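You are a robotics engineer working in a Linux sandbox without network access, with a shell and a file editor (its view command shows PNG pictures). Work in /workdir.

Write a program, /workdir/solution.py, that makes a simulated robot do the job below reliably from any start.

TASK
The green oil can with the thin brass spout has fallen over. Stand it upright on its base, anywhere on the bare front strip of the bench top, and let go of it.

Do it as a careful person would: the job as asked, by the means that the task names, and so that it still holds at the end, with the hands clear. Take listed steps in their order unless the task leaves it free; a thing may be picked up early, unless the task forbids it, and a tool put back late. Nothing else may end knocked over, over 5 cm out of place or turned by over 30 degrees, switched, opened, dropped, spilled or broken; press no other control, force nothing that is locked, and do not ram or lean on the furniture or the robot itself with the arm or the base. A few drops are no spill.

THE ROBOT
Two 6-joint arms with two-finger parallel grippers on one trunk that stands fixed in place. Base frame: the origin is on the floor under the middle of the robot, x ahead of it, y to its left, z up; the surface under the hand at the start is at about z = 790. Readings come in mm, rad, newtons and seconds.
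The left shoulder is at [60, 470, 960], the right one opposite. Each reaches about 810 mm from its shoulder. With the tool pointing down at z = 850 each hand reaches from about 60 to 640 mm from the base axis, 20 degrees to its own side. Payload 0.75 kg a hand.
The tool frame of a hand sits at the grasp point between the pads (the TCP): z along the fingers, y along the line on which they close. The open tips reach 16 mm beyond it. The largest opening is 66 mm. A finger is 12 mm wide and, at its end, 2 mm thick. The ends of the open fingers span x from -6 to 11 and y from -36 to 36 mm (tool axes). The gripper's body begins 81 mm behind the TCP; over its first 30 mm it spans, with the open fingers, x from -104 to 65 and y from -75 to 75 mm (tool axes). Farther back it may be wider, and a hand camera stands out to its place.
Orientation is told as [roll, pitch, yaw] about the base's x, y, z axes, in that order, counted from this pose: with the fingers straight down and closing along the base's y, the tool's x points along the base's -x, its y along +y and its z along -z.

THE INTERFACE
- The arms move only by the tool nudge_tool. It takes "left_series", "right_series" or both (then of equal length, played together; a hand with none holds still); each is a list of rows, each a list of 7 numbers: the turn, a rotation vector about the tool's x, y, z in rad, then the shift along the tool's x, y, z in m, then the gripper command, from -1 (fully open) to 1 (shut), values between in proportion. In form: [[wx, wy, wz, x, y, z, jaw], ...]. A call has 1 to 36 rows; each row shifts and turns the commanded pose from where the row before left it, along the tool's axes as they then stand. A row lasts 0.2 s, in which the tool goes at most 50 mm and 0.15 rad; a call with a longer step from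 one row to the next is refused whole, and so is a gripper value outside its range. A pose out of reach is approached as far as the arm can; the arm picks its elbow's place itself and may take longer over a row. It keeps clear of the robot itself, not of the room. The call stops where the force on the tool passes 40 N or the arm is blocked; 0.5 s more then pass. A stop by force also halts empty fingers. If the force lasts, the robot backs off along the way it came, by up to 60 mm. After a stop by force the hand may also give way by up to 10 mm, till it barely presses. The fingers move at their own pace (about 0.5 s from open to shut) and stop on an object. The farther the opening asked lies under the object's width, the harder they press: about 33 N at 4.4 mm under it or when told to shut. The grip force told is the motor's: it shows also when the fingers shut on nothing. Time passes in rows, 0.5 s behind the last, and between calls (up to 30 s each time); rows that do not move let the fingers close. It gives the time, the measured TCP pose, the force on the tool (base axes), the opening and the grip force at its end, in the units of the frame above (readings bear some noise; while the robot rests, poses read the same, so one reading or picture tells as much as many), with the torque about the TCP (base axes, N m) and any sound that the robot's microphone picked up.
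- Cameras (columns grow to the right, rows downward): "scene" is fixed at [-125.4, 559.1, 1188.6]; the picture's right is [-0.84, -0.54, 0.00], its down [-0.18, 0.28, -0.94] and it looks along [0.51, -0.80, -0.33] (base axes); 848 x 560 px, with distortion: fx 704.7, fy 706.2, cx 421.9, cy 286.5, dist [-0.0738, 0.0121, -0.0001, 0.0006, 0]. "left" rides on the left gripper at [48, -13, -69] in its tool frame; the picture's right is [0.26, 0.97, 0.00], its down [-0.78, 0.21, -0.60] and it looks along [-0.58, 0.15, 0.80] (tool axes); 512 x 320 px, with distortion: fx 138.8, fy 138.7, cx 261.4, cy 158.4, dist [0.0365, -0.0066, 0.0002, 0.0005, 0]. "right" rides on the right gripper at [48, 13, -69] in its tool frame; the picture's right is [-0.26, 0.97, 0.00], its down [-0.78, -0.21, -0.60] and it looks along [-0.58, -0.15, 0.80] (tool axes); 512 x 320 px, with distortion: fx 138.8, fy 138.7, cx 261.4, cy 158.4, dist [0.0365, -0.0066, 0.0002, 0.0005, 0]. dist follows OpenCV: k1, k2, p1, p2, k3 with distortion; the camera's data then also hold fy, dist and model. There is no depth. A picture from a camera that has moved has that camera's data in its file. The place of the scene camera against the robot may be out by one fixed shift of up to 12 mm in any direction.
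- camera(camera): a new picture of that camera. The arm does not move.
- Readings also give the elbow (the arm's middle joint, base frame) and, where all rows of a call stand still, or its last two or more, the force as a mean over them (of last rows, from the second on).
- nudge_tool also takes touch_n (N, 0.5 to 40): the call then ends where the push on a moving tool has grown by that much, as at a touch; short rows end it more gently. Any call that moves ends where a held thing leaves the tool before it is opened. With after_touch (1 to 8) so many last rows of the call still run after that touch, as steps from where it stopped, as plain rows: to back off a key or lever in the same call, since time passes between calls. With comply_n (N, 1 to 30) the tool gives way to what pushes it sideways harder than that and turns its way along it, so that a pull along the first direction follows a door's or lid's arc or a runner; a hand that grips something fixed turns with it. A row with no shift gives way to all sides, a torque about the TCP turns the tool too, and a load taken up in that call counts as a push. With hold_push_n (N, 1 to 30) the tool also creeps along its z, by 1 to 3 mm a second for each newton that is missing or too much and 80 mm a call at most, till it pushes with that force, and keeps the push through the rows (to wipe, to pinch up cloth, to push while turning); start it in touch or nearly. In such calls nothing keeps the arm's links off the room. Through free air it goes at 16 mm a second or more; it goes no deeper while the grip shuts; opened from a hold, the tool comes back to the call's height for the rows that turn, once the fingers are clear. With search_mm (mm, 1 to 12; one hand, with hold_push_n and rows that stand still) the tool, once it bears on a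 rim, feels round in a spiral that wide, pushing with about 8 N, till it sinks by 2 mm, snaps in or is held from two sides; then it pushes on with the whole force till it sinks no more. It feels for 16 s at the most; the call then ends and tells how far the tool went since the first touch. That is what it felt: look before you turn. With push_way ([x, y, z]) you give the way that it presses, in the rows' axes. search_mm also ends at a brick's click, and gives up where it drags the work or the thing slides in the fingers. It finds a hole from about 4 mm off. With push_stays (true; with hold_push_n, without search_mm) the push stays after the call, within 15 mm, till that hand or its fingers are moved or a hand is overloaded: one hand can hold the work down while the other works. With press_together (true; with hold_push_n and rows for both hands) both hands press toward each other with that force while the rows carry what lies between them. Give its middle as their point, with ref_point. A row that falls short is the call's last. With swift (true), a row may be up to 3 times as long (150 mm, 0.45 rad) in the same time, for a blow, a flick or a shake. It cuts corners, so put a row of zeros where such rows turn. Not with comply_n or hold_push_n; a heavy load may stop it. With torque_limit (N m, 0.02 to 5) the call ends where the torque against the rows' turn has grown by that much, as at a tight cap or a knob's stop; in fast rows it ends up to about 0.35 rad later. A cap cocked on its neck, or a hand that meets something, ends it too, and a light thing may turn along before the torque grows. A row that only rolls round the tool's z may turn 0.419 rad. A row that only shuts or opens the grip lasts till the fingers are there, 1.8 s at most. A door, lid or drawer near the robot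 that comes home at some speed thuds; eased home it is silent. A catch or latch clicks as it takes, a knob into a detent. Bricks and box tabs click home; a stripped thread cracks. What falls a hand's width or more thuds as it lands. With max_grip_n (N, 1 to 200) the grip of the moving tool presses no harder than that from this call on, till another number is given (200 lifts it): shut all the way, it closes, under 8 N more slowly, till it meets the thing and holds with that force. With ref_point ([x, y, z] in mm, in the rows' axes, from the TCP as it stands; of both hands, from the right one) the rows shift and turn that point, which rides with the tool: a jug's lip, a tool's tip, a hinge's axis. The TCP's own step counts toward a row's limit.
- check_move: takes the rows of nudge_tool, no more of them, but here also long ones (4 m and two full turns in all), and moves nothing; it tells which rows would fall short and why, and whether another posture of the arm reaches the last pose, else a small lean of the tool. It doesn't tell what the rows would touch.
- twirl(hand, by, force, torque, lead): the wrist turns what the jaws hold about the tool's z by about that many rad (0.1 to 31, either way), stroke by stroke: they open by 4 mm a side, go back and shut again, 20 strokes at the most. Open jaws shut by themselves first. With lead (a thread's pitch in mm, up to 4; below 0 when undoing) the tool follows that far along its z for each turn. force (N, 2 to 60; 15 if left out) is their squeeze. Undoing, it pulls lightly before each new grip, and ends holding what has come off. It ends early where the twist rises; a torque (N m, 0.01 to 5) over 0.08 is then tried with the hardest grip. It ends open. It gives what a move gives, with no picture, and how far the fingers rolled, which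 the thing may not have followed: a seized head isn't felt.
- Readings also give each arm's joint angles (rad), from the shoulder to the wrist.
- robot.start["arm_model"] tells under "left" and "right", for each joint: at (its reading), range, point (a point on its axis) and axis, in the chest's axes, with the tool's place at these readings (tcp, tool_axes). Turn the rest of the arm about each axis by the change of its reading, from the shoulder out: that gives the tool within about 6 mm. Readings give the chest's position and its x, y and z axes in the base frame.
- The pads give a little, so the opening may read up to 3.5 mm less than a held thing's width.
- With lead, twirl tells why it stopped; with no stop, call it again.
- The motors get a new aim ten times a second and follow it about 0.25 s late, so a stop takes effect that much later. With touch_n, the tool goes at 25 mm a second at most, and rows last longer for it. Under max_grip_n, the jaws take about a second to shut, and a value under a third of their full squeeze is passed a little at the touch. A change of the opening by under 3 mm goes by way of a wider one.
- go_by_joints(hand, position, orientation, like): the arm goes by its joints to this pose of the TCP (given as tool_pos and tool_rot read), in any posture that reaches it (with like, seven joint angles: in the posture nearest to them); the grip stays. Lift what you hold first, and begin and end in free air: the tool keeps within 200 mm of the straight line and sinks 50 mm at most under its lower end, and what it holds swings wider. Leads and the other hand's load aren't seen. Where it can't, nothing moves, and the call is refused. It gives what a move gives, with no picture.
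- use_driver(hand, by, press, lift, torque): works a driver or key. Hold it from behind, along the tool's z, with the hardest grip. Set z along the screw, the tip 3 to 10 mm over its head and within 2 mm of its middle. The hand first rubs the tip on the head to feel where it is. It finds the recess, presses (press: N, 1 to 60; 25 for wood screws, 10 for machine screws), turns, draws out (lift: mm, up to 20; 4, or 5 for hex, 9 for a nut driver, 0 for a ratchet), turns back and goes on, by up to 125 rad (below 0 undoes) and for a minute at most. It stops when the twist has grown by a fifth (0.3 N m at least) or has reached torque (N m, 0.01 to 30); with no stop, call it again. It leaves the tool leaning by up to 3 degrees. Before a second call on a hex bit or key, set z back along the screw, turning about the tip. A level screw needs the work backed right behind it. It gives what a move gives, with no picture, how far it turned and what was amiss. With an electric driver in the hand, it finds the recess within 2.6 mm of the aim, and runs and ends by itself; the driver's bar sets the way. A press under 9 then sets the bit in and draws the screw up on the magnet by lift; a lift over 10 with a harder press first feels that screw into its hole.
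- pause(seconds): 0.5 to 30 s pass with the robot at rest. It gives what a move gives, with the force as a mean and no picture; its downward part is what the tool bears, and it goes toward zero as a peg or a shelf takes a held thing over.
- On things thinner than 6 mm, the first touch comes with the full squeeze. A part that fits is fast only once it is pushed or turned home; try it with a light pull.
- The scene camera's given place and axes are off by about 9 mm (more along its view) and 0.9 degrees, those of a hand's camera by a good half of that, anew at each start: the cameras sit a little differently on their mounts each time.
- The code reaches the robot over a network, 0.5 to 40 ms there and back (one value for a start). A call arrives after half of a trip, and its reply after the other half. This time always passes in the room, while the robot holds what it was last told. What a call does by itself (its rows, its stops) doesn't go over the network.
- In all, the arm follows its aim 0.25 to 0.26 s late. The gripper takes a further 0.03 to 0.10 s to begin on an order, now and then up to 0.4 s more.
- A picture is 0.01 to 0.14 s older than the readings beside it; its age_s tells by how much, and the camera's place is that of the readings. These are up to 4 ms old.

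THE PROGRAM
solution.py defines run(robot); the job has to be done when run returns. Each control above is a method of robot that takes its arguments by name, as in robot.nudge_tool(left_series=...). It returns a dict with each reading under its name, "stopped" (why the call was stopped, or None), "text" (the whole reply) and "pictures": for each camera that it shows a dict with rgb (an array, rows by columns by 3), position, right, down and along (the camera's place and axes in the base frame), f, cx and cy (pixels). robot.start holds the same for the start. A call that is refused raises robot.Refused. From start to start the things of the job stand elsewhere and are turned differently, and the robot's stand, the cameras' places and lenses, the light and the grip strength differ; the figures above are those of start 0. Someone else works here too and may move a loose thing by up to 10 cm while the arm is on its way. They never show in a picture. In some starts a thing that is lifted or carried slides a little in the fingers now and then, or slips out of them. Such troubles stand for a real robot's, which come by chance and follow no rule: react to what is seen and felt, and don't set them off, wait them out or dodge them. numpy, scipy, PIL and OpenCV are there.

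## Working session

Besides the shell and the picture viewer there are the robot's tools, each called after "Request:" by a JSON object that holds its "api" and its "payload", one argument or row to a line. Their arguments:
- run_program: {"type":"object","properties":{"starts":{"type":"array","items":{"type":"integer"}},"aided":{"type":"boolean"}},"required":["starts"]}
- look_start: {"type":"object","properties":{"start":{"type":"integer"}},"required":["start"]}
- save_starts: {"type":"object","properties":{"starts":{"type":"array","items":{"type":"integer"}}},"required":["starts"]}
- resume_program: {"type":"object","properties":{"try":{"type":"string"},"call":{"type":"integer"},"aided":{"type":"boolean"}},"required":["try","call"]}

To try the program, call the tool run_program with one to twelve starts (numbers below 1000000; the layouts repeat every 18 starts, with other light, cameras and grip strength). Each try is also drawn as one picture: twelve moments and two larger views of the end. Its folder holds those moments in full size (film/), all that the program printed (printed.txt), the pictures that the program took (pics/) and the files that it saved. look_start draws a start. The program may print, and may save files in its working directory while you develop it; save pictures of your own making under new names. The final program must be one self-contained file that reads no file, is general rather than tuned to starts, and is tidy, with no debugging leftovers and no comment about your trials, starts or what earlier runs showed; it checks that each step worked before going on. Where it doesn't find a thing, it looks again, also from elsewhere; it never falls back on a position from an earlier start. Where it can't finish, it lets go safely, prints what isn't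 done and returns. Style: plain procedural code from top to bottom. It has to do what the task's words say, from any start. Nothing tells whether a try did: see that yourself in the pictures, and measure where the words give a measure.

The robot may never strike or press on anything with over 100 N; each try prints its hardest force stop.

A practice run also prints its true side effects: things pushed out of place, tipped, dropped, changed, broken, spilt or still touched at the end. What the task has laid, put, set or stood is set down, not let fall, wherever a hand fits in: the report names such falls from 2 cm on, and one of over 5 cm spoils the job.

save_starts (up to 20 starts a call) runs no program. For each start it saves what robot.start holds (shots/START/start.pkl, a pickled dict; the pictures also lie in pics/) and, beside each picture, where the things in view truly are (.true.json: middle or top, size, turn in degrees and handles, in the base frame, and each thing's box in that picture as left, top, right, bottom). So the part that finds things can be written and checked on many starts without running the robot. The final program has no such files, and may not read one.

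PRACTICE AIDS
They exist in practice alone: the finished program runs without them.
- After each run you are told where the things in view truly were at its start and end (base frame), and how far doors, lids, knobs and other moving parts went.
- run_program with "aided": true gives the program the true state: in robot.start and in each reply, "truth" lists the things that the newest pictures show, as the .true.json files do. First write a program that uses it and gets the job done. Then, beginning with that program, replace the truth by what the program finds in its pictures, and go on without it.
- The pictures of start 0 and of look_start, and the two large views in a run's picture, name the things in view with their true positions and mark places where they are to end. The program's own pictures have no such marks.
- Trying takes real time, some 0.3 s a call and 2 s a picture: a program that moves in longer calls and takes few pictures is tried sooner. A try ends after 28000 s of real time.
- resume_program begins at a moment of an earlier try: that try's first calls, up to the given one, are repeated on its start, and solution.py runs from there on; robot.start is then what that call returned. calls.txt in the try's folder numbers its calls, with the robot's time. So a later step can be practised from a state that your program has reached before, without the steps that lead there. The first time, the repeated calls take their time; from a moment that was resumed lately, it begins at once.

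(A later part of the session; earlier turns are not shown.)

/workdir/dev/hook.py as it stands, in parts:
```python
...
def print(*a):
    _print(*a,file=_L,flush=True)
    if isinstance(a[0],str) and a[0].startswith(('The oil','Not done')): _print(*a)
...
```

View /workdir/runs/022_start221/film.png

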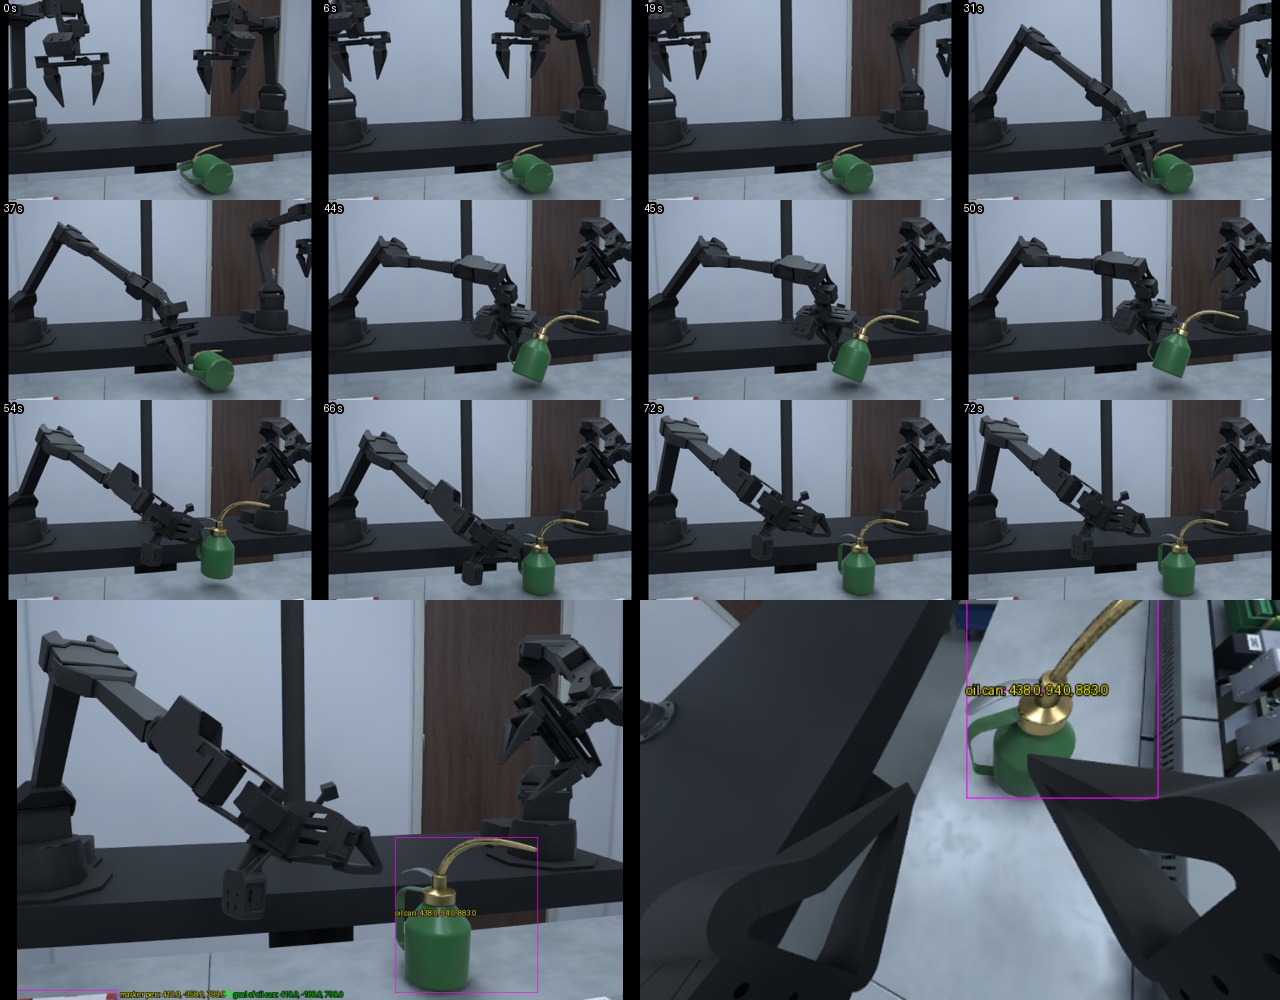

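Request:
{"api": "run_program", "payload": {
  "starts": [218,220,222,224,225,226,227,228,230,231,232,233]
}}

```text
start 218: the program ran to its end; ended at 61 s after 41 calls; force stops 0; side effects: none; picture: runs/023_start218/film.png
truly, at the start (base frame, mm): oil can middle [292.0, 140.0, 832.0], turned -82.0 degrees; assembly bench front strip top [360.0, -130.0, 790.0], turned -90.0 degrees; marker pen middle [360.0, -217.0, 799.0], turned -90.0 degrees; fallen cylinder cap middle [667.0, 238.0, 795.0], turned -70.0 degrees; cap feed button middle [540.0, -195.0, 840.0], slid to -0.0 (shut 0.0, open 4.0); spring feed button middle [540.0, -247.0, 840.0], slid to -0.0 (shut 0.0, open 4.0); test button middle [540.0, -299.0, 840.0], slid to -0.0 (shut 0.0, open 4.0); belt switch middle [603.0, -195.0, 849.0], turned to 0.0 degrees (shut -50.0, open 50.0); reset button middle [540.0, -351.0, 840.0], slid to -0.0 (shut 0.0, open 4.0); air valve middle [603.0, -259.0, 849.0], turned to 90.0 degrees (shut 0.0, open 90.0)
truly, at the end (base frame, mm): oil can middle [317.0, 128.0, 883.0], turned 4.0 degrees; assembly bench front strip top [360.0, -130.0, 790.0], turned -90.0 degrees; marker pen middle [360.0, -217.0, 799.0], turned -90.0 degrees; fallen cylinder cap middle [667.0, 238.0, 795.0], turned -70.0 degrees; cap feed button middle [540.0, -195.0, 840.0], slid to -0.0 (shut 0.0, open 4.0); spring feed button middle [540.0, -247.0, 840.0], slid to -0.0 (shut 0.0, open 4.0); belt switch middle [603.0, -195.0, 849.0], turned to 0.0 degrees (shut -50.0, open 50.0); test button middle [540.0, -299.0, 840.0], slid to -0.0 (shut 0.0, open 4.0); wide-bore cylinder body middle [773.0, 305.0, 829.0], turned -75.0 degrees; wide piston middle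 [773.0, 305.0, 831.0], turned -90.0 degrees; air valve middle [603.0, -259.0, 849.0], turned to 90.0 degrees (shut 0.0, open 90.0); reset button middle [540.0, -351.0, 840.0], slid to -0.0 (shut 0.0, open 4.0); main switch middle [603.0, -323.0, 849.0], turned to 90.0 degrees (shut 0.0, open 90.0); spring shuttle middle [805.0, 86.0, 810.0], slid to 0.0 (shut 0.0, open 69.0)
truly, parts that move: cap feed button slides from 0 (shut) to 4 (open) mm: -0 at the start, -0 to -0 on the way, -0 at the end; spring feed button slides from 0 (shut) to 4 (open) mm: -0 at the start, -0 to -0 on the way, -0 at the end; test button slides from 0 (shut) to 4 (open) mm: -0 at the start, -0 to -0 on the way, -0 at the end; belt switch turns from -50 (shut) to 50 (open) degrees: 0 at the start, 0 to 0 on the way, 0 at the end; reset button slides from 0 (shut) to 4 (open) mm: -0 at the start, -0 to -0 on the way, -0 at the end; air valve turns from 0 (shut) to 90 (open) degrees: 90 at the start, 90 to 90 on the way, 90 at the end; main switch turns from 0 (shut) to 90 (open) degrees: 90 at the start, 90 to 90 on the way, 90 at the end; emergency stop slides from 0 (shut) to 8 (open) mm: 0 at the start, 0 to 0 on the way, 0 at the end
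The oil can stands on the front strip.

start 220: the program ran to its end; ended at 57 s after 32 calls; force stops 0; side effects: none; picture: runs/023_start220/film.png
truly, at the start (base frame, mm): oil can middle [342.0, 140.0, 832.0], turned -82.0 degrees; assembly bench front strip top [410.0, -130.0, 790.0], turned -90.0 degrees; marker pen middle [410.0, -91.0, 799.0], turned -90.0 degrees; cap feed button middle [590.0, -195.0, 840.0], slid to -0.0 (shut 0.0, open 4.0); spring feed button middle [590.0, -247.0, 840.0], slid to -0.0 (shut 0.0, open 4.0); test button middle [590.0, -299.0, 840.0], slid to -0.0 (shut 0.0, open 4.0); belt switch middle [653.0, -195.0, 849.0], turned to 0.0 degrees (shut -50.0, open 50.0); reset button middle [590.0, -351.0, 840.0], slid to -0.0 (shut 0.0, open 4.0); air valve middle [653.0, -259.0, 849.0], turned to 90.0 degrees (shut 0.0, open 90.0); main switch middle [653.0, -323.0, 849.0], turned to 90.0 degrees (shut 0.0, open 90.0)
truly, at the end (base frame, mm): oil can middle [395.0, 116.0, 883.0], turned 10.0 degrees; assembly bench front strip top [410.0, -130.0, 790.0], turned -90.0 degrees; marker pen middle [410.0, -91.0, 799.0], turned -90.0 degrees; fallen cylinder cap middle [717.0, 238.0, 795.0], turned -70.0 degrees; cap feed button middle [590.0, -195.0, 840.0], slid to -0.0 (shut 0.0, open 4.0); spring feed button middle [590.0, -247.0, 840.0], slid to -0.0 (shut 0.0, open 4.0); wide-bore cylinder body middle [823.0, 305.0, 829.0], turned -75.0 degrees; belt switch middle [653.0, -195.0, 849.0], turned to 0.0 degrees (shut -50.0, open 50.0); test button middle [590.0, -299.0, 840.0], slid to -0.0 (shut 0.0, open 4.0); air valve middle [653.0, -259.0, 849.0], turned to 90.0 degrees (shut 0.0, open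 90.0); spring shuttle middle [855.0, 86.0, 810.0], slid to 0.0 (shut 0.0, open 69.0); reset button middle [590.0, -351.0, 840.0], slid to -0.0 (shut 0.0, open 4.0); main switch middle [653.0, -323.0, 849.0], turned to 90.0 degrees (shut 0.0, open 90.0)
truly, parts that move: cap feed button slides from 0 (shut) to 4 (open) mm: -0 at the start, -0 to -0 on the way, -0 at the end; spring feed button slides from 0 (shut) to 4 (open) mm: -0 at the start, -0 to -0 on the way, -0 at the end; test button slides from 0 (shut) to 4 (open) mm: -0 at the start, -0 to -0 on the way, -0 at the end; belt switch turns from -50 (shut) to 50 (open) degrees: 0 at the start, 0 to 0 on the way, 0 at the end; reset button slides from 0 (shut) to 4 (open) mm: -0 at the start, -0 to -0 on the way, -0 at the end; air valve turns from 0 (shut) to 90 (open) degrees: 90 at the start, 90 to 90 on the way, 90 at the end; main switch turns from 0 (shut) to 90 (open) degrees: 90 at the start, 90 to 90 on the way, 90 at the end; emergency stop slides from 0 (shut) to 8 (open) mm: 0 at the start, 0 to 0 on the way, 0 at the end
The oil can stands on the front strip.

start 222: the program ran to its end; ended at 53 s after 35 calls; force stops 0; side effects: none; picture: runs/023_start222/film.png
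truly, at the start (base frame, mm): oil can middle [292.0, 140.0, 832.0], turned -82.0 degrees; assembly bench front strip top [360.0, -130.0, 790.0], turned -90.0 degrees; marker pen middle [360.0, -269.0, 799.0], turned -90.0 degrees; cap feed button middle [540.0, -195.0, 840.0], slid to -0.0 (shut 0.0, open 4.0); spring feed button middle [540.0, -247.0, 840.0], slid to -0.0 (shut 0.0, open 4.0); test button middle [540.0, -299.0, 840.0], slid to -0.0 (shut 0.0, open 4.0); belt switch middle [603.0, -195.0, 849.0], turned to 0.0 degrees (shut -50.0, open 50.0); air valve middle [603.0, -259.0, 849.0], turned to 90.0 degrees (shut 0.0, open 90.0); reset button middle [540.0, -351.0, 840.0], slid to -0.0 (shut 0.0, open 4.0); main switch middle [603.0, -323.0, 849.0], turned to 90.0 degrees (shut 0.0, open 90.0); emergency stop middle [598.0, -403.0, 862.0], slid to 0.0 (shut 0.0, open 8.0); fallen cylinder cap middle [666.0, 238.0, 795.0], turned -70.0 degrees
truly, at the end (base frame, mm): oil can middle [342.0, 110.0, 883.0], turned 13.0 degrees; assembly bench front strip top [360.0, -130.0, 790.0], turned -90.0 degrees; fallen cylinder cap middle [666.0, 238.0, 795.0], turned -70.0 degrees; marker pen middle [360.0, -269.0, 799.0], turned -90.0 degrees; cap feed button middle [540.0, -195.0, 840.0], slid to -0.0 (shut 0.0, open 4.0); belt switch middle [603.0, -195.0, 849.0], turned to 0.0 degrees (shut -50.0, open 50.0); wide-bore cylinder body middle [772.0, 305.0, 829.0], turned -75.0 degrees; spring shuttle middle [805.0, 86.0, 810.0], slid to 0.0 (shut 0.0, open 69.0)
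truly, parts that move: cap feed button slides from 0 (shut) to 4 (open) mm: -0 at the start, -0 to -0 on the way, -0 at the end; spring feed button slides from 0 (shut) to 4 (open) mm: -0 at the start, -0 to -0 on the way, -0 at the end; test button slides from 0 (shut) to 4 (open) mm: -0 at the start, -0 to -0 on the way, -0 at the end; belt switch turns from -50 (shut) to 50 (open) degrees: 0 at the start, 0 to 0 on the way, 0 at the end; air valve turns from 0 (shut) to 90 (open) degrees: 90 at the start, 90 to 90 on the way, 90 at the end; reset button slides from 0 (shut) to 4 (open) mm: -0 at the start, -0 to -0 on the way, -0 at the end; main switch turns from 0 (shut) to 90 (open) degrees: 90 at the start, 90 to 90 on the way, 90 at the end; emergency stop slides from 0 (shut) to 8 (open) mm: 0 at the start, 0 to 0 on the way, 0 at the end
The oil can stands on the front strip.

start 224: the program ran to its end; ended at 57 s after 40 calls; force stops 0; side effects: none; picture: runs/023_start224/film.png
truly, at the start (base frame, mm): oil can middle [292.0, 190.0, 832.0], turned -82.0 degrees; assembly bench front strip top [360.0, -80.0, 790.0], turned -90.0 degrees; marker pen middle [360.0, -241.0, 799.0], turned -90.0 degrees; cap feed button middle [540.0, -145.0, 840.0], slid to -0.0 (shut 0.0, open 4.0); spring feed button middle [540.0, -197.0, 840.0], slid to -0.0 (shut 0.0, open 4.0); test button middle [540.0, -249.0, 840.0], slid to -0.0 (shut 0.0, open 4.0); belt switch middle [603.0, -145.0, 849.0], turned to 0.0 degrees (shut -50.0, open 50.0); air valve middle [603.0, -209.0, 849.0], turned to 90.0 degrees (shut 0.0, open 90.0); reset button middle [540.0, -301.0, 840.0], slid to -0.0 (shut 0.0, open 4.0); main switch middle [603.0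, -273.0, 849.0], turned to 90.0 degrees (shut 0.0, open 90.0)
truly, at the end (base frame, mm): oil can middle [321.0, 154.0, 883.0], turned 13.0 degrees; assembly bench front strip top [360.0, -80.0, 790.0], turned -90.0 degrees; fallen cylinder cap middle [667.0, 288.0, 795.0], turned -70.0 degrees; cap feed button middle [540.0, -145.0, 840.0], slid to -0.0 (shut 0.0, open 4.0); marker pen middle [360.0, -241.0, 799.0], turned -90.0 degrees; spring feed button middle [540.0, -197.0, 840.0], slid to -0.0 (shut 0.0, open 4.0); belt switch middle [603.0, -145.0, 849.0], turned to 0.0 degrees (shut -50.0, open 50.0); wide-bore cylinder body middle [773.0, 355.0, 829.0], turned -75.0 degrees
truly, parts that move: cap feed button slides from 0 (shut) to 4 (open) mm: -0 at the start, -0 to -0 on the way, -0 at the end; spring feed button slides from 0 (shut) to 4 (open) mm: -0 at the start, -0 to -0 on the way, -0 at the end; test button slides from 0 (shut) to 4 (open) mm: -0 at the start, -0 to -0 on the way, -0 at the end; belt switch turns from -50 (shut) to 50 (open) degrees: 0 at the start, 0 to 0 on the way, 0 at the end; air valve turns from 0 (shut) to 90 (open) degrees: 90 at the start, 90 to 90 on the way, 90 at the end; reset button slides from 0 (shut) to 4 (open) mm: -0 at the start, -0 to -0 on the way, -0 at the end; main switch turns from 0 (shut) to 90 (open) degrees: 90 at the start, 90 to 90 on the way, 90 at the end; emergency stop slides from 0 (shut) to 8 (open) mm: 0 at the start, 0 to 0 on the way, 0 at the end
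The oil can stands on the front strip.

start 225: the program ran to its end; ended at 52 s after 37 calls; force stops 0; side effects: none; picture: runs/023_start225/film.png
truly, at the start (base frame, mm): oil can middle [292.0, 140.0, 832.0], turned -82.0 degrees; assembly bench front strip top [360.0, -130.0, 790.0], turned -90.0 degrees; marker pen middle [360.0, -83.0, 799.0], turned -90.0 degrees; cap feed button middle [540.0, -195.0, 840.0], slid to -0.0 (shut 0.0, open 4.0); spring feed button middle [540.0, -247.0, 840.0], slid to -0.0 (shut 0.0, open 4.0); test button middle [540.0, -299.0, 840.0], slid to -0.0 (shut 0.0, open 4.0); belt switch middle [603.0, -195.0, 849.0], turned to 0.0 degrees (shut -50.0, open 50.0); air valve middle [603.0, -259.0, 849.0], turned to 90.0 degrees (shut 0.0, open 90.0); reset button middle [540.0, -351.0, 840.0], slid to -0.0 (shut 0.0, open 4.0); main switch middle [603.0, -323.0, 849.0], turned to 90.0 degrees (shut 0.0, open 90.0); fallen cylinder cap middle [666.0, 238.0, 795.0], turned -70.0 degrees; emergency stop middle [598.0, -403.0, 862.0], slid to 0.0 (shut 0.0, open 8.0)
truly, at the end (base frame, mm): oil can middle [345.0, 108.0, 883.0], turned 13.0 degrees; assembly bench front strip top [360.0, -130.0, 790.0], turned -90.0 degrees; marker pen middle [360.0, -83.0, 799.0], turned -90.0 degrees; fallen cylinder cap middle [666.0, 238.0, 795.0], turned -70.0 degrees; cap feed button middle [540.0, -195.0, 840.0], slid to -0.0 (shut 0.0, open 4.0); spring feed button middle [540.0, -247.0, 840.0], slid to -0.0 (shut 0.0, open 4.0); wide-bore cylinder body middle [772.0, 305.0, 829.0], turned -75.0 degrees; air valve middle [603.0, -259.0, 849.0], turned to 90.0 degrees (shut 0.0, open 90.0); spring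 shuttle middle [805.0, 86.0, 810.0], slid to 0.0 (shut 0.0, open 69.0)
truly, parts that move: cap feed button slides from 0 (shut) to 4 (open) mm: -0 at the start, -0 to -0 on the way, -0 at the end; spring feed button slides from 0 (shut) to 4 (open) mm: -0 at the start, -0 to -0 on the way, -0 at the end; test button slides from 0 (shut) to 4 (open) mm: -0 at the start, -0 to -0 on the way, -0 at the end; belt switch turns from -50 (shut) to 50 (open) degrees: 0 at the start, 0 to 0 on the way, 0 at the end; air valve turns from 0 (shut) to 90 (open) degrees: 90 at the start, 90 to 90 on the way, 90 at the end; reset button slides from 0 (shut) to 4 (open) mm: -0 at the start, -0 to -0 on the way, -0 at the end; main switch turns from 0 (shut) to 90 (open) degrees: 90 at the start, 90 to 90 on the way, 90 at the end; emergency stop slides from 0 (shut) to 8 (open) mm: 0 at the start, 0 to 0 on the way, 0 at the end
The oil can stands on the front strip.

start 226: the program ran to its end; ended at 57 s after 34 calls; force stops 0; side effects: none; picture: runs/023_start226/film.png
truly, at the start (base frame, mm): oil can middle [292.0, 190.0, 832.0], turned -82.0 degrees; assembly bench front strip top [360.0, -80.0, 790.0], turned -90.0 degrees; marker pen middle [360.0, 15.0, 799.0], turned -90.0 degrees; cap feed button middle [540.0, -145.0, 840.0], slid to -0.0 (shut 0.0, open 4.0); spring feed button middle [540.0, -197.0, 840.0], slid to -0.0 (shut 0.0, open 4.0); test button middle [540.0, -249.0, 840.0], slid to -0.0 (shut 0.0, open 4.0); belt switch middle [603.0, -145.0, 849.0], turned to 0.0 degrees (shut -50.0, open 50.0); air valve middle [603.0, -209.0, 849.0], turned to 90.0 degrees (shut 0.0, open 90.0); reset button middle [540.0, -301.0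, 840.0], slid to -0.0 (shut 0.0, open 4.0); main switch middle [603.0, -273.0, 849.0], turned to 90.0 degrees (shut 0.0, open 90.0); emergency stop middle [598.0, -353.0, 862.0], slid to 0.0 (shut 0.0, open 8.0); fallen cylinder cap middle [667.0, 288.0, 795.0], turned -70.0 degrees; tester guard lid middle [724.0, -270.0, 849.0], turned to -0.0 degrees (shut 0.0, open 100.0); wide-bore cylinder body middle [547.0, -452.0, 806.0], turned -90.0 degrees
truly, at the end (base frame, mm): oil can middle [316.0, 181.0, 883.0], turned 6.0 degrees; assembly bench front strip top [360.0, -80.0, 790.0], turned -90.0 degrees; marker pen middle [360.0, 15.0, 799.0], turned -90.0 degrees; fallen cylinder cap middle [667.0, 288.0, 795.0], turned -70.0 degrees; cap feed button middle [540.0, -145.0, 840.0], slid to -0.0 (shut 0.0, open 4.0); spring feed button middle [540.0, -197.0, 840.0], slid to -0.0 (shut 0.0, open 4.0); belt switch middle [603.0, -145.0, 849.0], turned to 0.0 degrees (shut -50.0, open 50.0); test button middle [540.0, -249.0, 840.0], slid to -0.0 (shut 0.0, open 4.0); wide-bore cylinder body middle [773.0, 355.0, 829.0], turned -75.0 degrees; air valve middle [603.0, -209.0, 849.0], turned to 90.0 degrees (shut 0.0, open 90.0); reset button middle [540.0, -301.0, 840.0], slid to -0.0 (shut 0.0, open 4.0)
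truly, parts that move: cap feed button slides from 0 (shut) to 4 (open) mm: -0 at the start, -0 to -0 on the way, -0 at the end; spring feed button slides from 0 (shut) to 4 (open) mm: -0 at the start, -0 to -0 on the way, -0 at the end; test button slides from 0 (shut) to 4 (open) mm: -0 at the start, -0 to -0 on the way, -0 at the end; belt switch turns from -50 (shut) to 50 (open) degrees: 0 at the start, 0 to 0 on the way, 0 at the end; air valve turns from 0 (shut) to 90 (open) degrees: 90 at the start, 90 to 90 on the way, 90 at the end; reset button slides from 0 (shut) to 4 (open) mm: -0 at the start, -0 to -0 on the way, -0 at the end; main switch turns from 0 (shut) to 90 (open) degrees: 90 at the start, 90 to 90 on the way, 90 at the end; emergency stop slides from 0 (shut) to 8 (open) mm: 0 at the start, 0 to 0 on the way, 0 at the end
The oil can stands on the front strip.

start 227: the program ran to its end; ended at 59 s after 40 calls; force stops 0; side effects: none; picture: runs/023_start227/film.png
truly, at the start (base frame, mm): oil can middle [292.0, 190.0, 832.0], turned -82.0 degrees; assembly bench front strip top [360.0, -80.0, 790.0], turned -90.0 degrees; marker pen middle [300.0, -82.0, 799.0], turned -90.0 degrees; cap feed button middle [540.0, -145.0, 840.0], slid to -0.0 (shut 0.0, open 4.0); spring feed button middle [540.0, -197.0, 840.0], slid to -0.0 (shut 0.0, open 4.0); belt switch middle [603.0, -145.0, 849.0], turned to 0.0 degrees (shut -50.0, open 50.0); test button middle [540.0, -249.0, 840.0], slid to -0.0 (shut 0.0, open 4.0); air valve middle [603.0, -209.0, 849.0], turned to 90.0 degrees (shut 0.0, open 90.0); main switch middle [603.0, -273.0, 849.0], turned to 90.0 degrees (shut 0.0, open 90.0); fallen cylinder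 cap middle [667.0, 288.0, 795.0], turned -70.0 degrees; tester guard lid middle [724.0, -270.0, 849.0], turned to -0.0 degrees (shut 0.0, open 100.0)
truly, at the end (base frame, mm): oil can middle [308.0, 164.0, 883.0], turned 13.0 degrees; assembly bench front strip top [360.0, -80.0, 790.0], turned -90.0 degrees; marker pen middle [300.0, -82.0, 799.0], turned -90.0 degrees; fallen cylinder cap middle [667.0, 288.0, 795.0], turned -70.0 degrees; spring feed button middle [540.0, -197.0, 840.0], slid to -0.0 (shut 0.0, open 4.0); wide-bore cylinder body middle [773.0, 355.0, 829.0], turned -75.0 degrees
truly, parts that move: cap feed button slides from 0 (shut) to 4 (open) mm: -0 at the start, -0 to -0 on the way, -0 at the end; spring feed button slides from 0 (shut) to 4 (open) mm: -0 at the start, -0 to -0 on the way, -0 at the end; belt switch turns from -50 (shut) to 50 (open) degrees: 0 at the start, 0 to 0 on the way, 0 at the end; test button slides from 0 (shut) to 4 (open) mm: -0 at the start, -0 to -0 on the way, -0 at the end; air valve turns from 0 (shut) to 90 (open) degrees: 90 at the start, 90 to 90 on the way, 90 at the end; main switch turns from 0 (shut) to 90 (open) degrees: 90 at the start, 90 to 90 on the way, 90 at the end; tester guard lid turns from 0 (shut) to 100 (open) degrees: -0 at the start, -0 to -0 on the way, -0 at the end; spring shuttle slides from 0 (shut) to 69 (open) mm: 0 at the start, 0 to 0 on the way, 0 at the end
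The oil can stands on the front strip.

start 228: the program ran to its end; ended at 55 s after 32 calls; force stops 0; side effects: none; picture: runs/023_start228/film.png
truly, at the start (base frame, mm): oil can middle [342.0, 140.0, 832.0], turned -82.0 degrees; assembly bench front strip top [410.0, -130.0, 790.0], turned -90.0 degrees; marker pen middle [410.0, -82.0, 799.0], turned -90.0 degrees; cap feed button middle [590.0, -195.0, 840.0], slid to -0.0 (shut 0.0, open 4.0); spring feed button middle [590.0, -247.0, 840.0], slid to -0.0 (shut 0.0, open 4.0); test button middle [590.0, -299.0, 840.0], slid to -0.0 (shut 0.0, open 4.0); belt switch middle [653.0, -195.0, 849.0], turned to 0.0 degrees (shut -50.0, open 50.0); reset button middle [590.0, -351.0, 840.0], slid to -0.0 (shut 0.0, open 4.0); air valve middle [653.0, -259.0, 849.0], turned to 90.0 degrees (shut 0.0, open 90.0); main switch middle [653.0, -323.0, 849.0], turned to 90.0 degrees (shut 0.0, open 90.0); fallen cylinder cap middle [716.0, 238.0, 795.0], turned -70.0 degrees
truly, at the end (base frame, mm): oil can middle [374.0, 113.0, 883.0], turned 6.0 degrees; assembly bench front strip top [410.0, -130.0, 790.0], turned -90.0 degrees; marker pen middle [410.0, -82.0, 799.0], turned -90.0 degrees; fallen cylinder cap middle [716.0, 238.0, 795.0], turned -70.0 degrees; cap feed button middle [590.0, -195.0, 840.0], slid to -0.0 (shut 0.0, open 4.0); spring feed button middle [590.0, -247.0, 840.0], slid to -0.0 (shut 0.0, open 4.0); belt switch middle [653.0, -195.0, 849.0], turned to 0.0 degrees (shut -50.0, open 50.0); wide-bore cylinder body middle [822.0, 305.0, 829.0], turned -75.0 degrees; test button middle [590.0, -299.0, 840.0], slid to -0.0 (shut 0.0, open 4.0); air valve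 middle [653.0, -259.0, 849.0], turned to 90.0 degrees (shut 0.0, open 90.0); spring shuttle middle [855.0, 86.0, 810.0], slid to 0.0 (shut 0.0, open 69.0); reset button middle [590.0, -351.0, 840.0], slid to -0.0 (shut 0.0, open 4.0)
truly, parts that move: cap feed button slides from 0 (shut) to 4 (open) mm: -0 at the start, -0 to -0 on the way, -0 at the end; spring feed button slides from 0 (shut) to 4 (open) mm: -0 at the start, -0 to -0 on the way, -0 at the end; test button slides from 0 (shut) to 4 (open) mm: -0 at the start, -0 to -0 on the way, -0 at the end; belt switch turns from -50 (shut) to 50 (open) degrees: 0 at the start, 0 to 0 on the way, 0 at the end; reset button slides from 0 (shut) to 4 (open) mm: -0 at the start, -0 to -0 on the way, -0 at the end; air valve turns from 0 (shut) to 90 (open) degrees: 90 at the start, 90 to 90 on the way, 90 at the end; main switch turns from 0 (shut) to 90 (open) degrees: 90 at the start, 90 to 90 on the way, 90 at the end; emergency stop slides from 0 (shut) to 8 (open) mm: 0 at the start, 0 to 0 on the way, 0 at the end
The oil can stands on the front strip.

start 230: the program ran to its end; ended at 59 s after 35 calls; force stops 0; side effects: none; picture: runs/023_start230/film.png
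truly, at the start (base frame, mm): oil can middle [292.0, 140.0, 832.0], turned -82.0 degrees; assembly bench front strip top [360.0, -130.0, 790.0], turned -90.0 degrees; marker pen middle [360.0, -274.0, 799.0], turned -90.0 degrees; cap feed button middle [540.0, -195.0, 840.0], slid to -0.0 (shut 0.0, open 4.0); spring feed button middle [540.0, -247.0, 840.0], slid to -0.0 (shut 0.0, open 4.0); test button middle [540.0, -299.0, 840.0], slid to -0.0 (shut 0.0, open 4.0); belt switch middle [603.0, -195.0, 849.0], turned to 0.0 degrees (shut -50.0, open 50.0); air valve middle [603.0, -259.0, 849.0], turned to 90.0 degrees (shut 0.0, open 90.0); fallen cylinder cap middle [667.0, 238.0, 795.0], turned -70.0 degrees; main switch middle [603.0, -323.0, 849.0], turned to 90.0 degrees (shut 0.0, open 90.0); wide-bore cylinder body middle [773.0, 305.0, 829.0], turned -75.0 degrees
truly, at the end (base frame, mm): oil can middle [325.0, 105.0, 883.0], turned 13.0 degrees; assembly bench front strip top [360.0, -130.0, 790.0], turned -90.0 degrees; fallen cylinder cap middle [667.0, 238.0, 795.0], turned -70.0 degrees; marker pen middle [360.0, -274.0, 799.0], turned -90.0 degrees; spring feed button middle [540.0, -247.0, 840.0], slid to -0.0 (shut 0.0, open 4.0); wide-bore cylinder body middle [773.0, 305.0, 829.0], turned -75.0 degrees; spring shuttle middle [805.0, 86.0, 810.0], slid to 0.0 (shut 0.0, open 69.0)
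truly, parts that move: cap feed button slides from 0 (shut) to 4 (open) mm: -0 at the start, -0 to -0 on the way, -0 at the end; spring feed button slides from 0 (shut) to 4 (open) mm: -0 at the start, -0 to -0 on the way, -0 at the end; test button slides from 0 (shut) to 4 (open) mm: -0 at the start, -0 to -0 on the way, -0 at the end; belt switch turns from -50 (shut) to 50 (open) degrees: 0 at the start, 0 to 0 on the way, 0 at the end; air valve turns from 0 (shut) to 90 (open) degrees: 90 at the start, 90 to 90 on the way, 90 at the end; main switch turns from 0 (shut) to 90 (open) degrees: 90 at the start, 90 to 90 on the way, 90 at the end; spring shuttle slides from 0 (shut) to 69 (open) mm: 0 at the start, 0 to 0 on the way, 0 at the end
The oil can stands on the front strip.

start 231: the program ran to its end; ended at 55 s after 38 calls; force stops 0; side effects: none; picture: runs/023_start231/film.png
truly, at the start (base frame, mm): oil can middle [292.0, 140.0, 832.0], turned -82.0 degrees; assembly bench front strip top [360.0, -130.0, 790.0], turned -90.0 degrees; marker pen middle [262.0, -132.0, 799.0], turned -90.0 degrees; cap feed button middle [540.0, -195.0, 840.0], slid to -0.0 (shut 0.0, open 4.0); spring feed button middle [540.0, -247.0, 840.0], slid to -0.0 (shut 0.0, open 4.0); test button middle [540.0, -299.0, 840.0], slid to -0.0 (shut 0.0, open 4.0); belt switch middle [603.0, -195.0, 849.0], turned to 0.0 degrees (shut -50.0, open 50.0); air valve middle [603.0, -259.0, 849.0], turned to 90.0 degrees (shut 0.0, open 90.0)
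truly, at the end (base frame, mm): oil can middle [333.0, 105.0, 883.0], turned 9.0 degrees; assembly bench front strip top [360.0, -130.0, 790.0], turned -90.0 degrees; marker pen middle [262.0, -132.0, 799.0], turned -90.0 degrees; fallen cylinder cap middle [666.0, 238.0, 795.0], turned -70.0 degrees; spring feed button middle [540.0, -247.0, 840.0], slid to -0.0 (shut 0.0, open 4.0); wide-bore cylinder body middle [772.0, 305.0, 829.0], turned -75.0 degrees; test button middle [540.0, -299.0, 840.0], slid to -0.0 (shut 0.0, open 4.0); spring shuttle middle [805.0, 86.0, 810.0], slid to 0.0 (shut 0.0, open 69.0)
truly, parts that move: cap feed button slides from 0 (shut) to 4 (open) mm: -0 at the start, -0 to -0 on the way, -0 at the end; spring feed button slides from 0 (shut) to 4 (open) mm: -0 at the start, -0 to -0 on the way, -0 at the end; test button slides from 0 (shut) to 4 (open) mm: -0 at the start, -0 to -0 on the way, -0 at the end; belt switch turns from -50 (shut) to 50 (open) degrees: 0 at the start, 0 to 0 on the way, 0 at the end; air valve turns from 0 (shut) to 90 (open) degrees: 90 at the start, 90 to 90 on the way, 90 at the end; main switch turns from 0 (shut) to 90 (open) degrees: 90 at the start, 90 to 90 on the way, 90 at the end; reset button slides from 0 (shut) to 4 (open) mm: -0 at the start, -0 to -0 on the way, -0 at the end; spring shuttle slides from 0 (shut) to 69 (open) mm: 0 at the start, 0 to 0 on the way, 0 at the end
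The oil can stands on the front strip.

start 232: the program ran to its end; ended at 60 s after 38 calls; force stops 0; side effects: none; picture: runs/023_start232/film.png
truly, at the start (base frame, mm): oil can middle [292.0, 90.0, 832.0], turned -82.0 degrees; assembly bench front strip top [360.0, -180.0, 790.0], turned -90.0 degrees; cap feed button middle [540.0, -245.0, 840.0], slid to -0.0 (shut 0.0, open 4.0); spring feed button middle [540.0, -297.0, 840.0], slid to -0.0 (shut 0.0, open 4.0); marker pen middle [360.0, -367.0, 799.0], turned -90.0 degrees; belt switch middle [603.0, -245.0, 849.0], turned to 0.0 degrees (shut -50.0, open 50.0); test button middle [540.0, -349.0, 840.0], slid to -0.0 (shut 0.0, open 4.0); air valve middle [603.0, -309.0, 849.0], turned to 90.0 degrees (shut 0.0, open 90.0); main switch middle [603.0, -373.0, 849.0], turned to 90.0 degrees (shut 0.0, open 90.0); tester guard lid middle [724.0, -370.0, 849.0], turned to -0.0 degrees (shut 0.0, open 100.0)
truly, at the end (base frame, mm): oil can middle [390.0, 77.0, 883.0], turned -152.0 degrees; assembly bench front strip top [360.0, -180.0, 790.0], turned -90.0 degrees; cap feed button middle [540.0, -245.0, 840.0], slid to -0.0 (shut 0.0, open 4.0); spring feed button middle [540.0, -297.0, 840.0], slid to -0.0 (shut 0.0, open 4.0); belt switch middle [603.0, -245.0, 849.0], turned to 0.0 degrees (shut -50.0, open 50.0); marker pen middle [360.0, -367.0, 799.0], turned -90.0 degrees; air valve middle [603.0, -309.0, 849.0], turned to 90.0 degrees (shut 0.0, open 90.0); fallen cylinder cap middle [666.0, 188.0, 795.0], turned -70.0 degrees; main switch middle [603.0, -373.0, 849.0], turned to 90.0 degrees (shut 0.0, open 90.0)
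truly, parts that move: cap feed button slides from 0 (shut) to 4 (open) mm: -0 at the start, -0 to -0 on the way, -0 at the end; spring feed button slides from 0 (shut) to 4 (open) mm: -0 at the start, -0 to -0 on the way, -0 at the end; belt switch turns from -50 (shut) to 50 (open) degrees: 0 at the start, 0 to 0 on the way, 0 at the end; test button slides from 0 (shut) to 4 (open) mm: -0 at the start, -0 to -0 on the way, -0 at the end; air valve turns from 0 (shut) to 90 (open) degrees: 90 at the start, 90 to 90 on the way, 90 at the end; main switch turns from 0 (shut) to 90 (open) degrees: 90 at the start, 90 to 90 on the way, 90 at the end; tester guard lid turns from 0 (shut) to 100 (open) degrees: -0 at the start, -0 to -0 on the way, -0 at the end; reset button slides from 0 (shut) to 4 (open) mm: -0 at the start, -0 to -0 on the way, -0 at the end
The oil can stands on the front strip.

start 233: the program ran to its end; ended at 53 s after 31 calls; force stops 0; side effects: none; picture: runs/023_start233/film.png
truly, at the start (base frame, mm): oil can middle [342.0, 140.0, 832.0], turned -82.0 degrees; assembly bench front strip top [410.0, -130.0, 790.0], turned -90.0 degrees; marker pen middle [410.0, -272.0, 799.0], turned -90.0 degrees; cap feed button middle [590.0, -195.0, 840.0], slid to -0.0 (shut 0.0, open 4.0); spring feed button middle [590.0, -247.0, 840.0], slid to -0.0 (shut 0.0, open 4.0); test button middle [590.0, -299.0, 840.0], slid to -0.0 (shut 0.0, open 4.0)
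truly, at the end (base frame, mm): oil can middle [378.0, 127.0, 883.0], turned 8.0 degrees; assembly bench front strip top [410.0, -130.0, 790.0], turned -90.0 degrees; fallen cylinder cap middle [716.0, 238.0, 795.0], turned -70.0 degrees; marker pen middle [410.0, -272.0, 799.0], turned -90.0 degrees; cap feed button middle [590.0, -195.0, 840.0], slid to -0.0 (shut 0.0, open 4.0); spring feed button middle [590.0, -247.0, 840.0], slid to -0.0 (shut 0.0, open 4.0); wide-bore cylinder body middle [822.0, 305.0, 829.0], turned -75.0 degrees; test button middle [590.0, -299.0, 840.0], slid to -0.0 (shut 0.0, open 4.0); spring shuttle middle [855.0, 86.0, 810.0], slid to 0.0 (shut 0.0, open 69.0)
truly, parts that move: cap feed button slides from 0 (shut) to 4 (open) mm: -0 at the start, -0 to -0 on the way, -0 at the end; spring feed button slides from 0 (shut) to 4 (open) mm: -0 at the start, -0 to -0 on the way, -0 at the end; test button slides from 0 (shut) to 4 (open) mm: -0 at the start, -0 to -0 on the way, -0 at the end; reset button slides from 0 (shut) to 4 (open) mm: -0 at the start, -0 to -0 on the way, -0 at the end; air valve turns from 0 (shut) to 90 (open) degrees: 90 at the start, 90 to 90 on the way, 90 at the end; main switch turns from 0 (shut) to 90 (open) degrees: 90 at the start, 90 to 90 on the way, 90 at the end; emergency stop slides from 0 (shut) to 8 (open) mm: 0 at the start, 0 to 0 on the way, 0 at the end; belt switch turns from -50 (shut) to 50 (open) degrees: 0 at the start, 0 to 0 on the way, 0 at the end
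The oil can stands on the front strip.
```

```bash
cd /workdir; python - <<'E'
import glob,numpy as np
from PIL import Image,ImageDraw
ds=sorted(glob.glob('runs/022_*')+glob.glob('runs/023_*'),key=lambda d:d[-3:])
M=Image.new('RGB',(5*312,4*200))
for i,d in enumerate(ds):
    im=Image.open(d+'/film.png').convert('RGB').crop((17,600,623,1000)).resize((312,200))
    ImageDraw.Draw(im).text((3,3),d[-3:],fill='yellow')
    M.paste(im,(i%5*312,i//5*200))
M.save('dev/ends.png')
E={216:(323,11,360),217:(319,32,360),219:(367,-152,360),221:(438,-155,410),223:(387,18,410),229:(393,12,410),218:(317,4,360),220:(395,10,410),222:(342,13,360),224:(321,13,360),225:(345,13,360),226:(316,6,360),227:(308,13,360),228:(374,6,410),230:(325,13,360),231:(333,9,360),232:(390,-152,360),233:(378,8,410)}
print({k:round(125-38.5-abs(x+30.5*np.cos(np.radians(a))-c)) for k,(x,a,c) in E.items()})
E
cat runs/02[23]_*/printed.txt | sort | uniq -c; md5sum solution.py runs/023_start233/solution.py
```

```text
{216: 79, 217: 71, 219: 67, 221: 86, 223: 80, 229: 74, 218: 74, 220: 71, 222: 75, 224: 77, 225: 72, 226: 73, 227: 64, 228: 81, 230: 81, 231: 83, 232: 83, 233: 85}
     18 The oil can stands on the front strip.
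89009463b7d475bc4f122f0dbb1b3597  solution.py
89009463b7d475bc4f122f0dbb1b3597  runs/023_start233/solution.py
```

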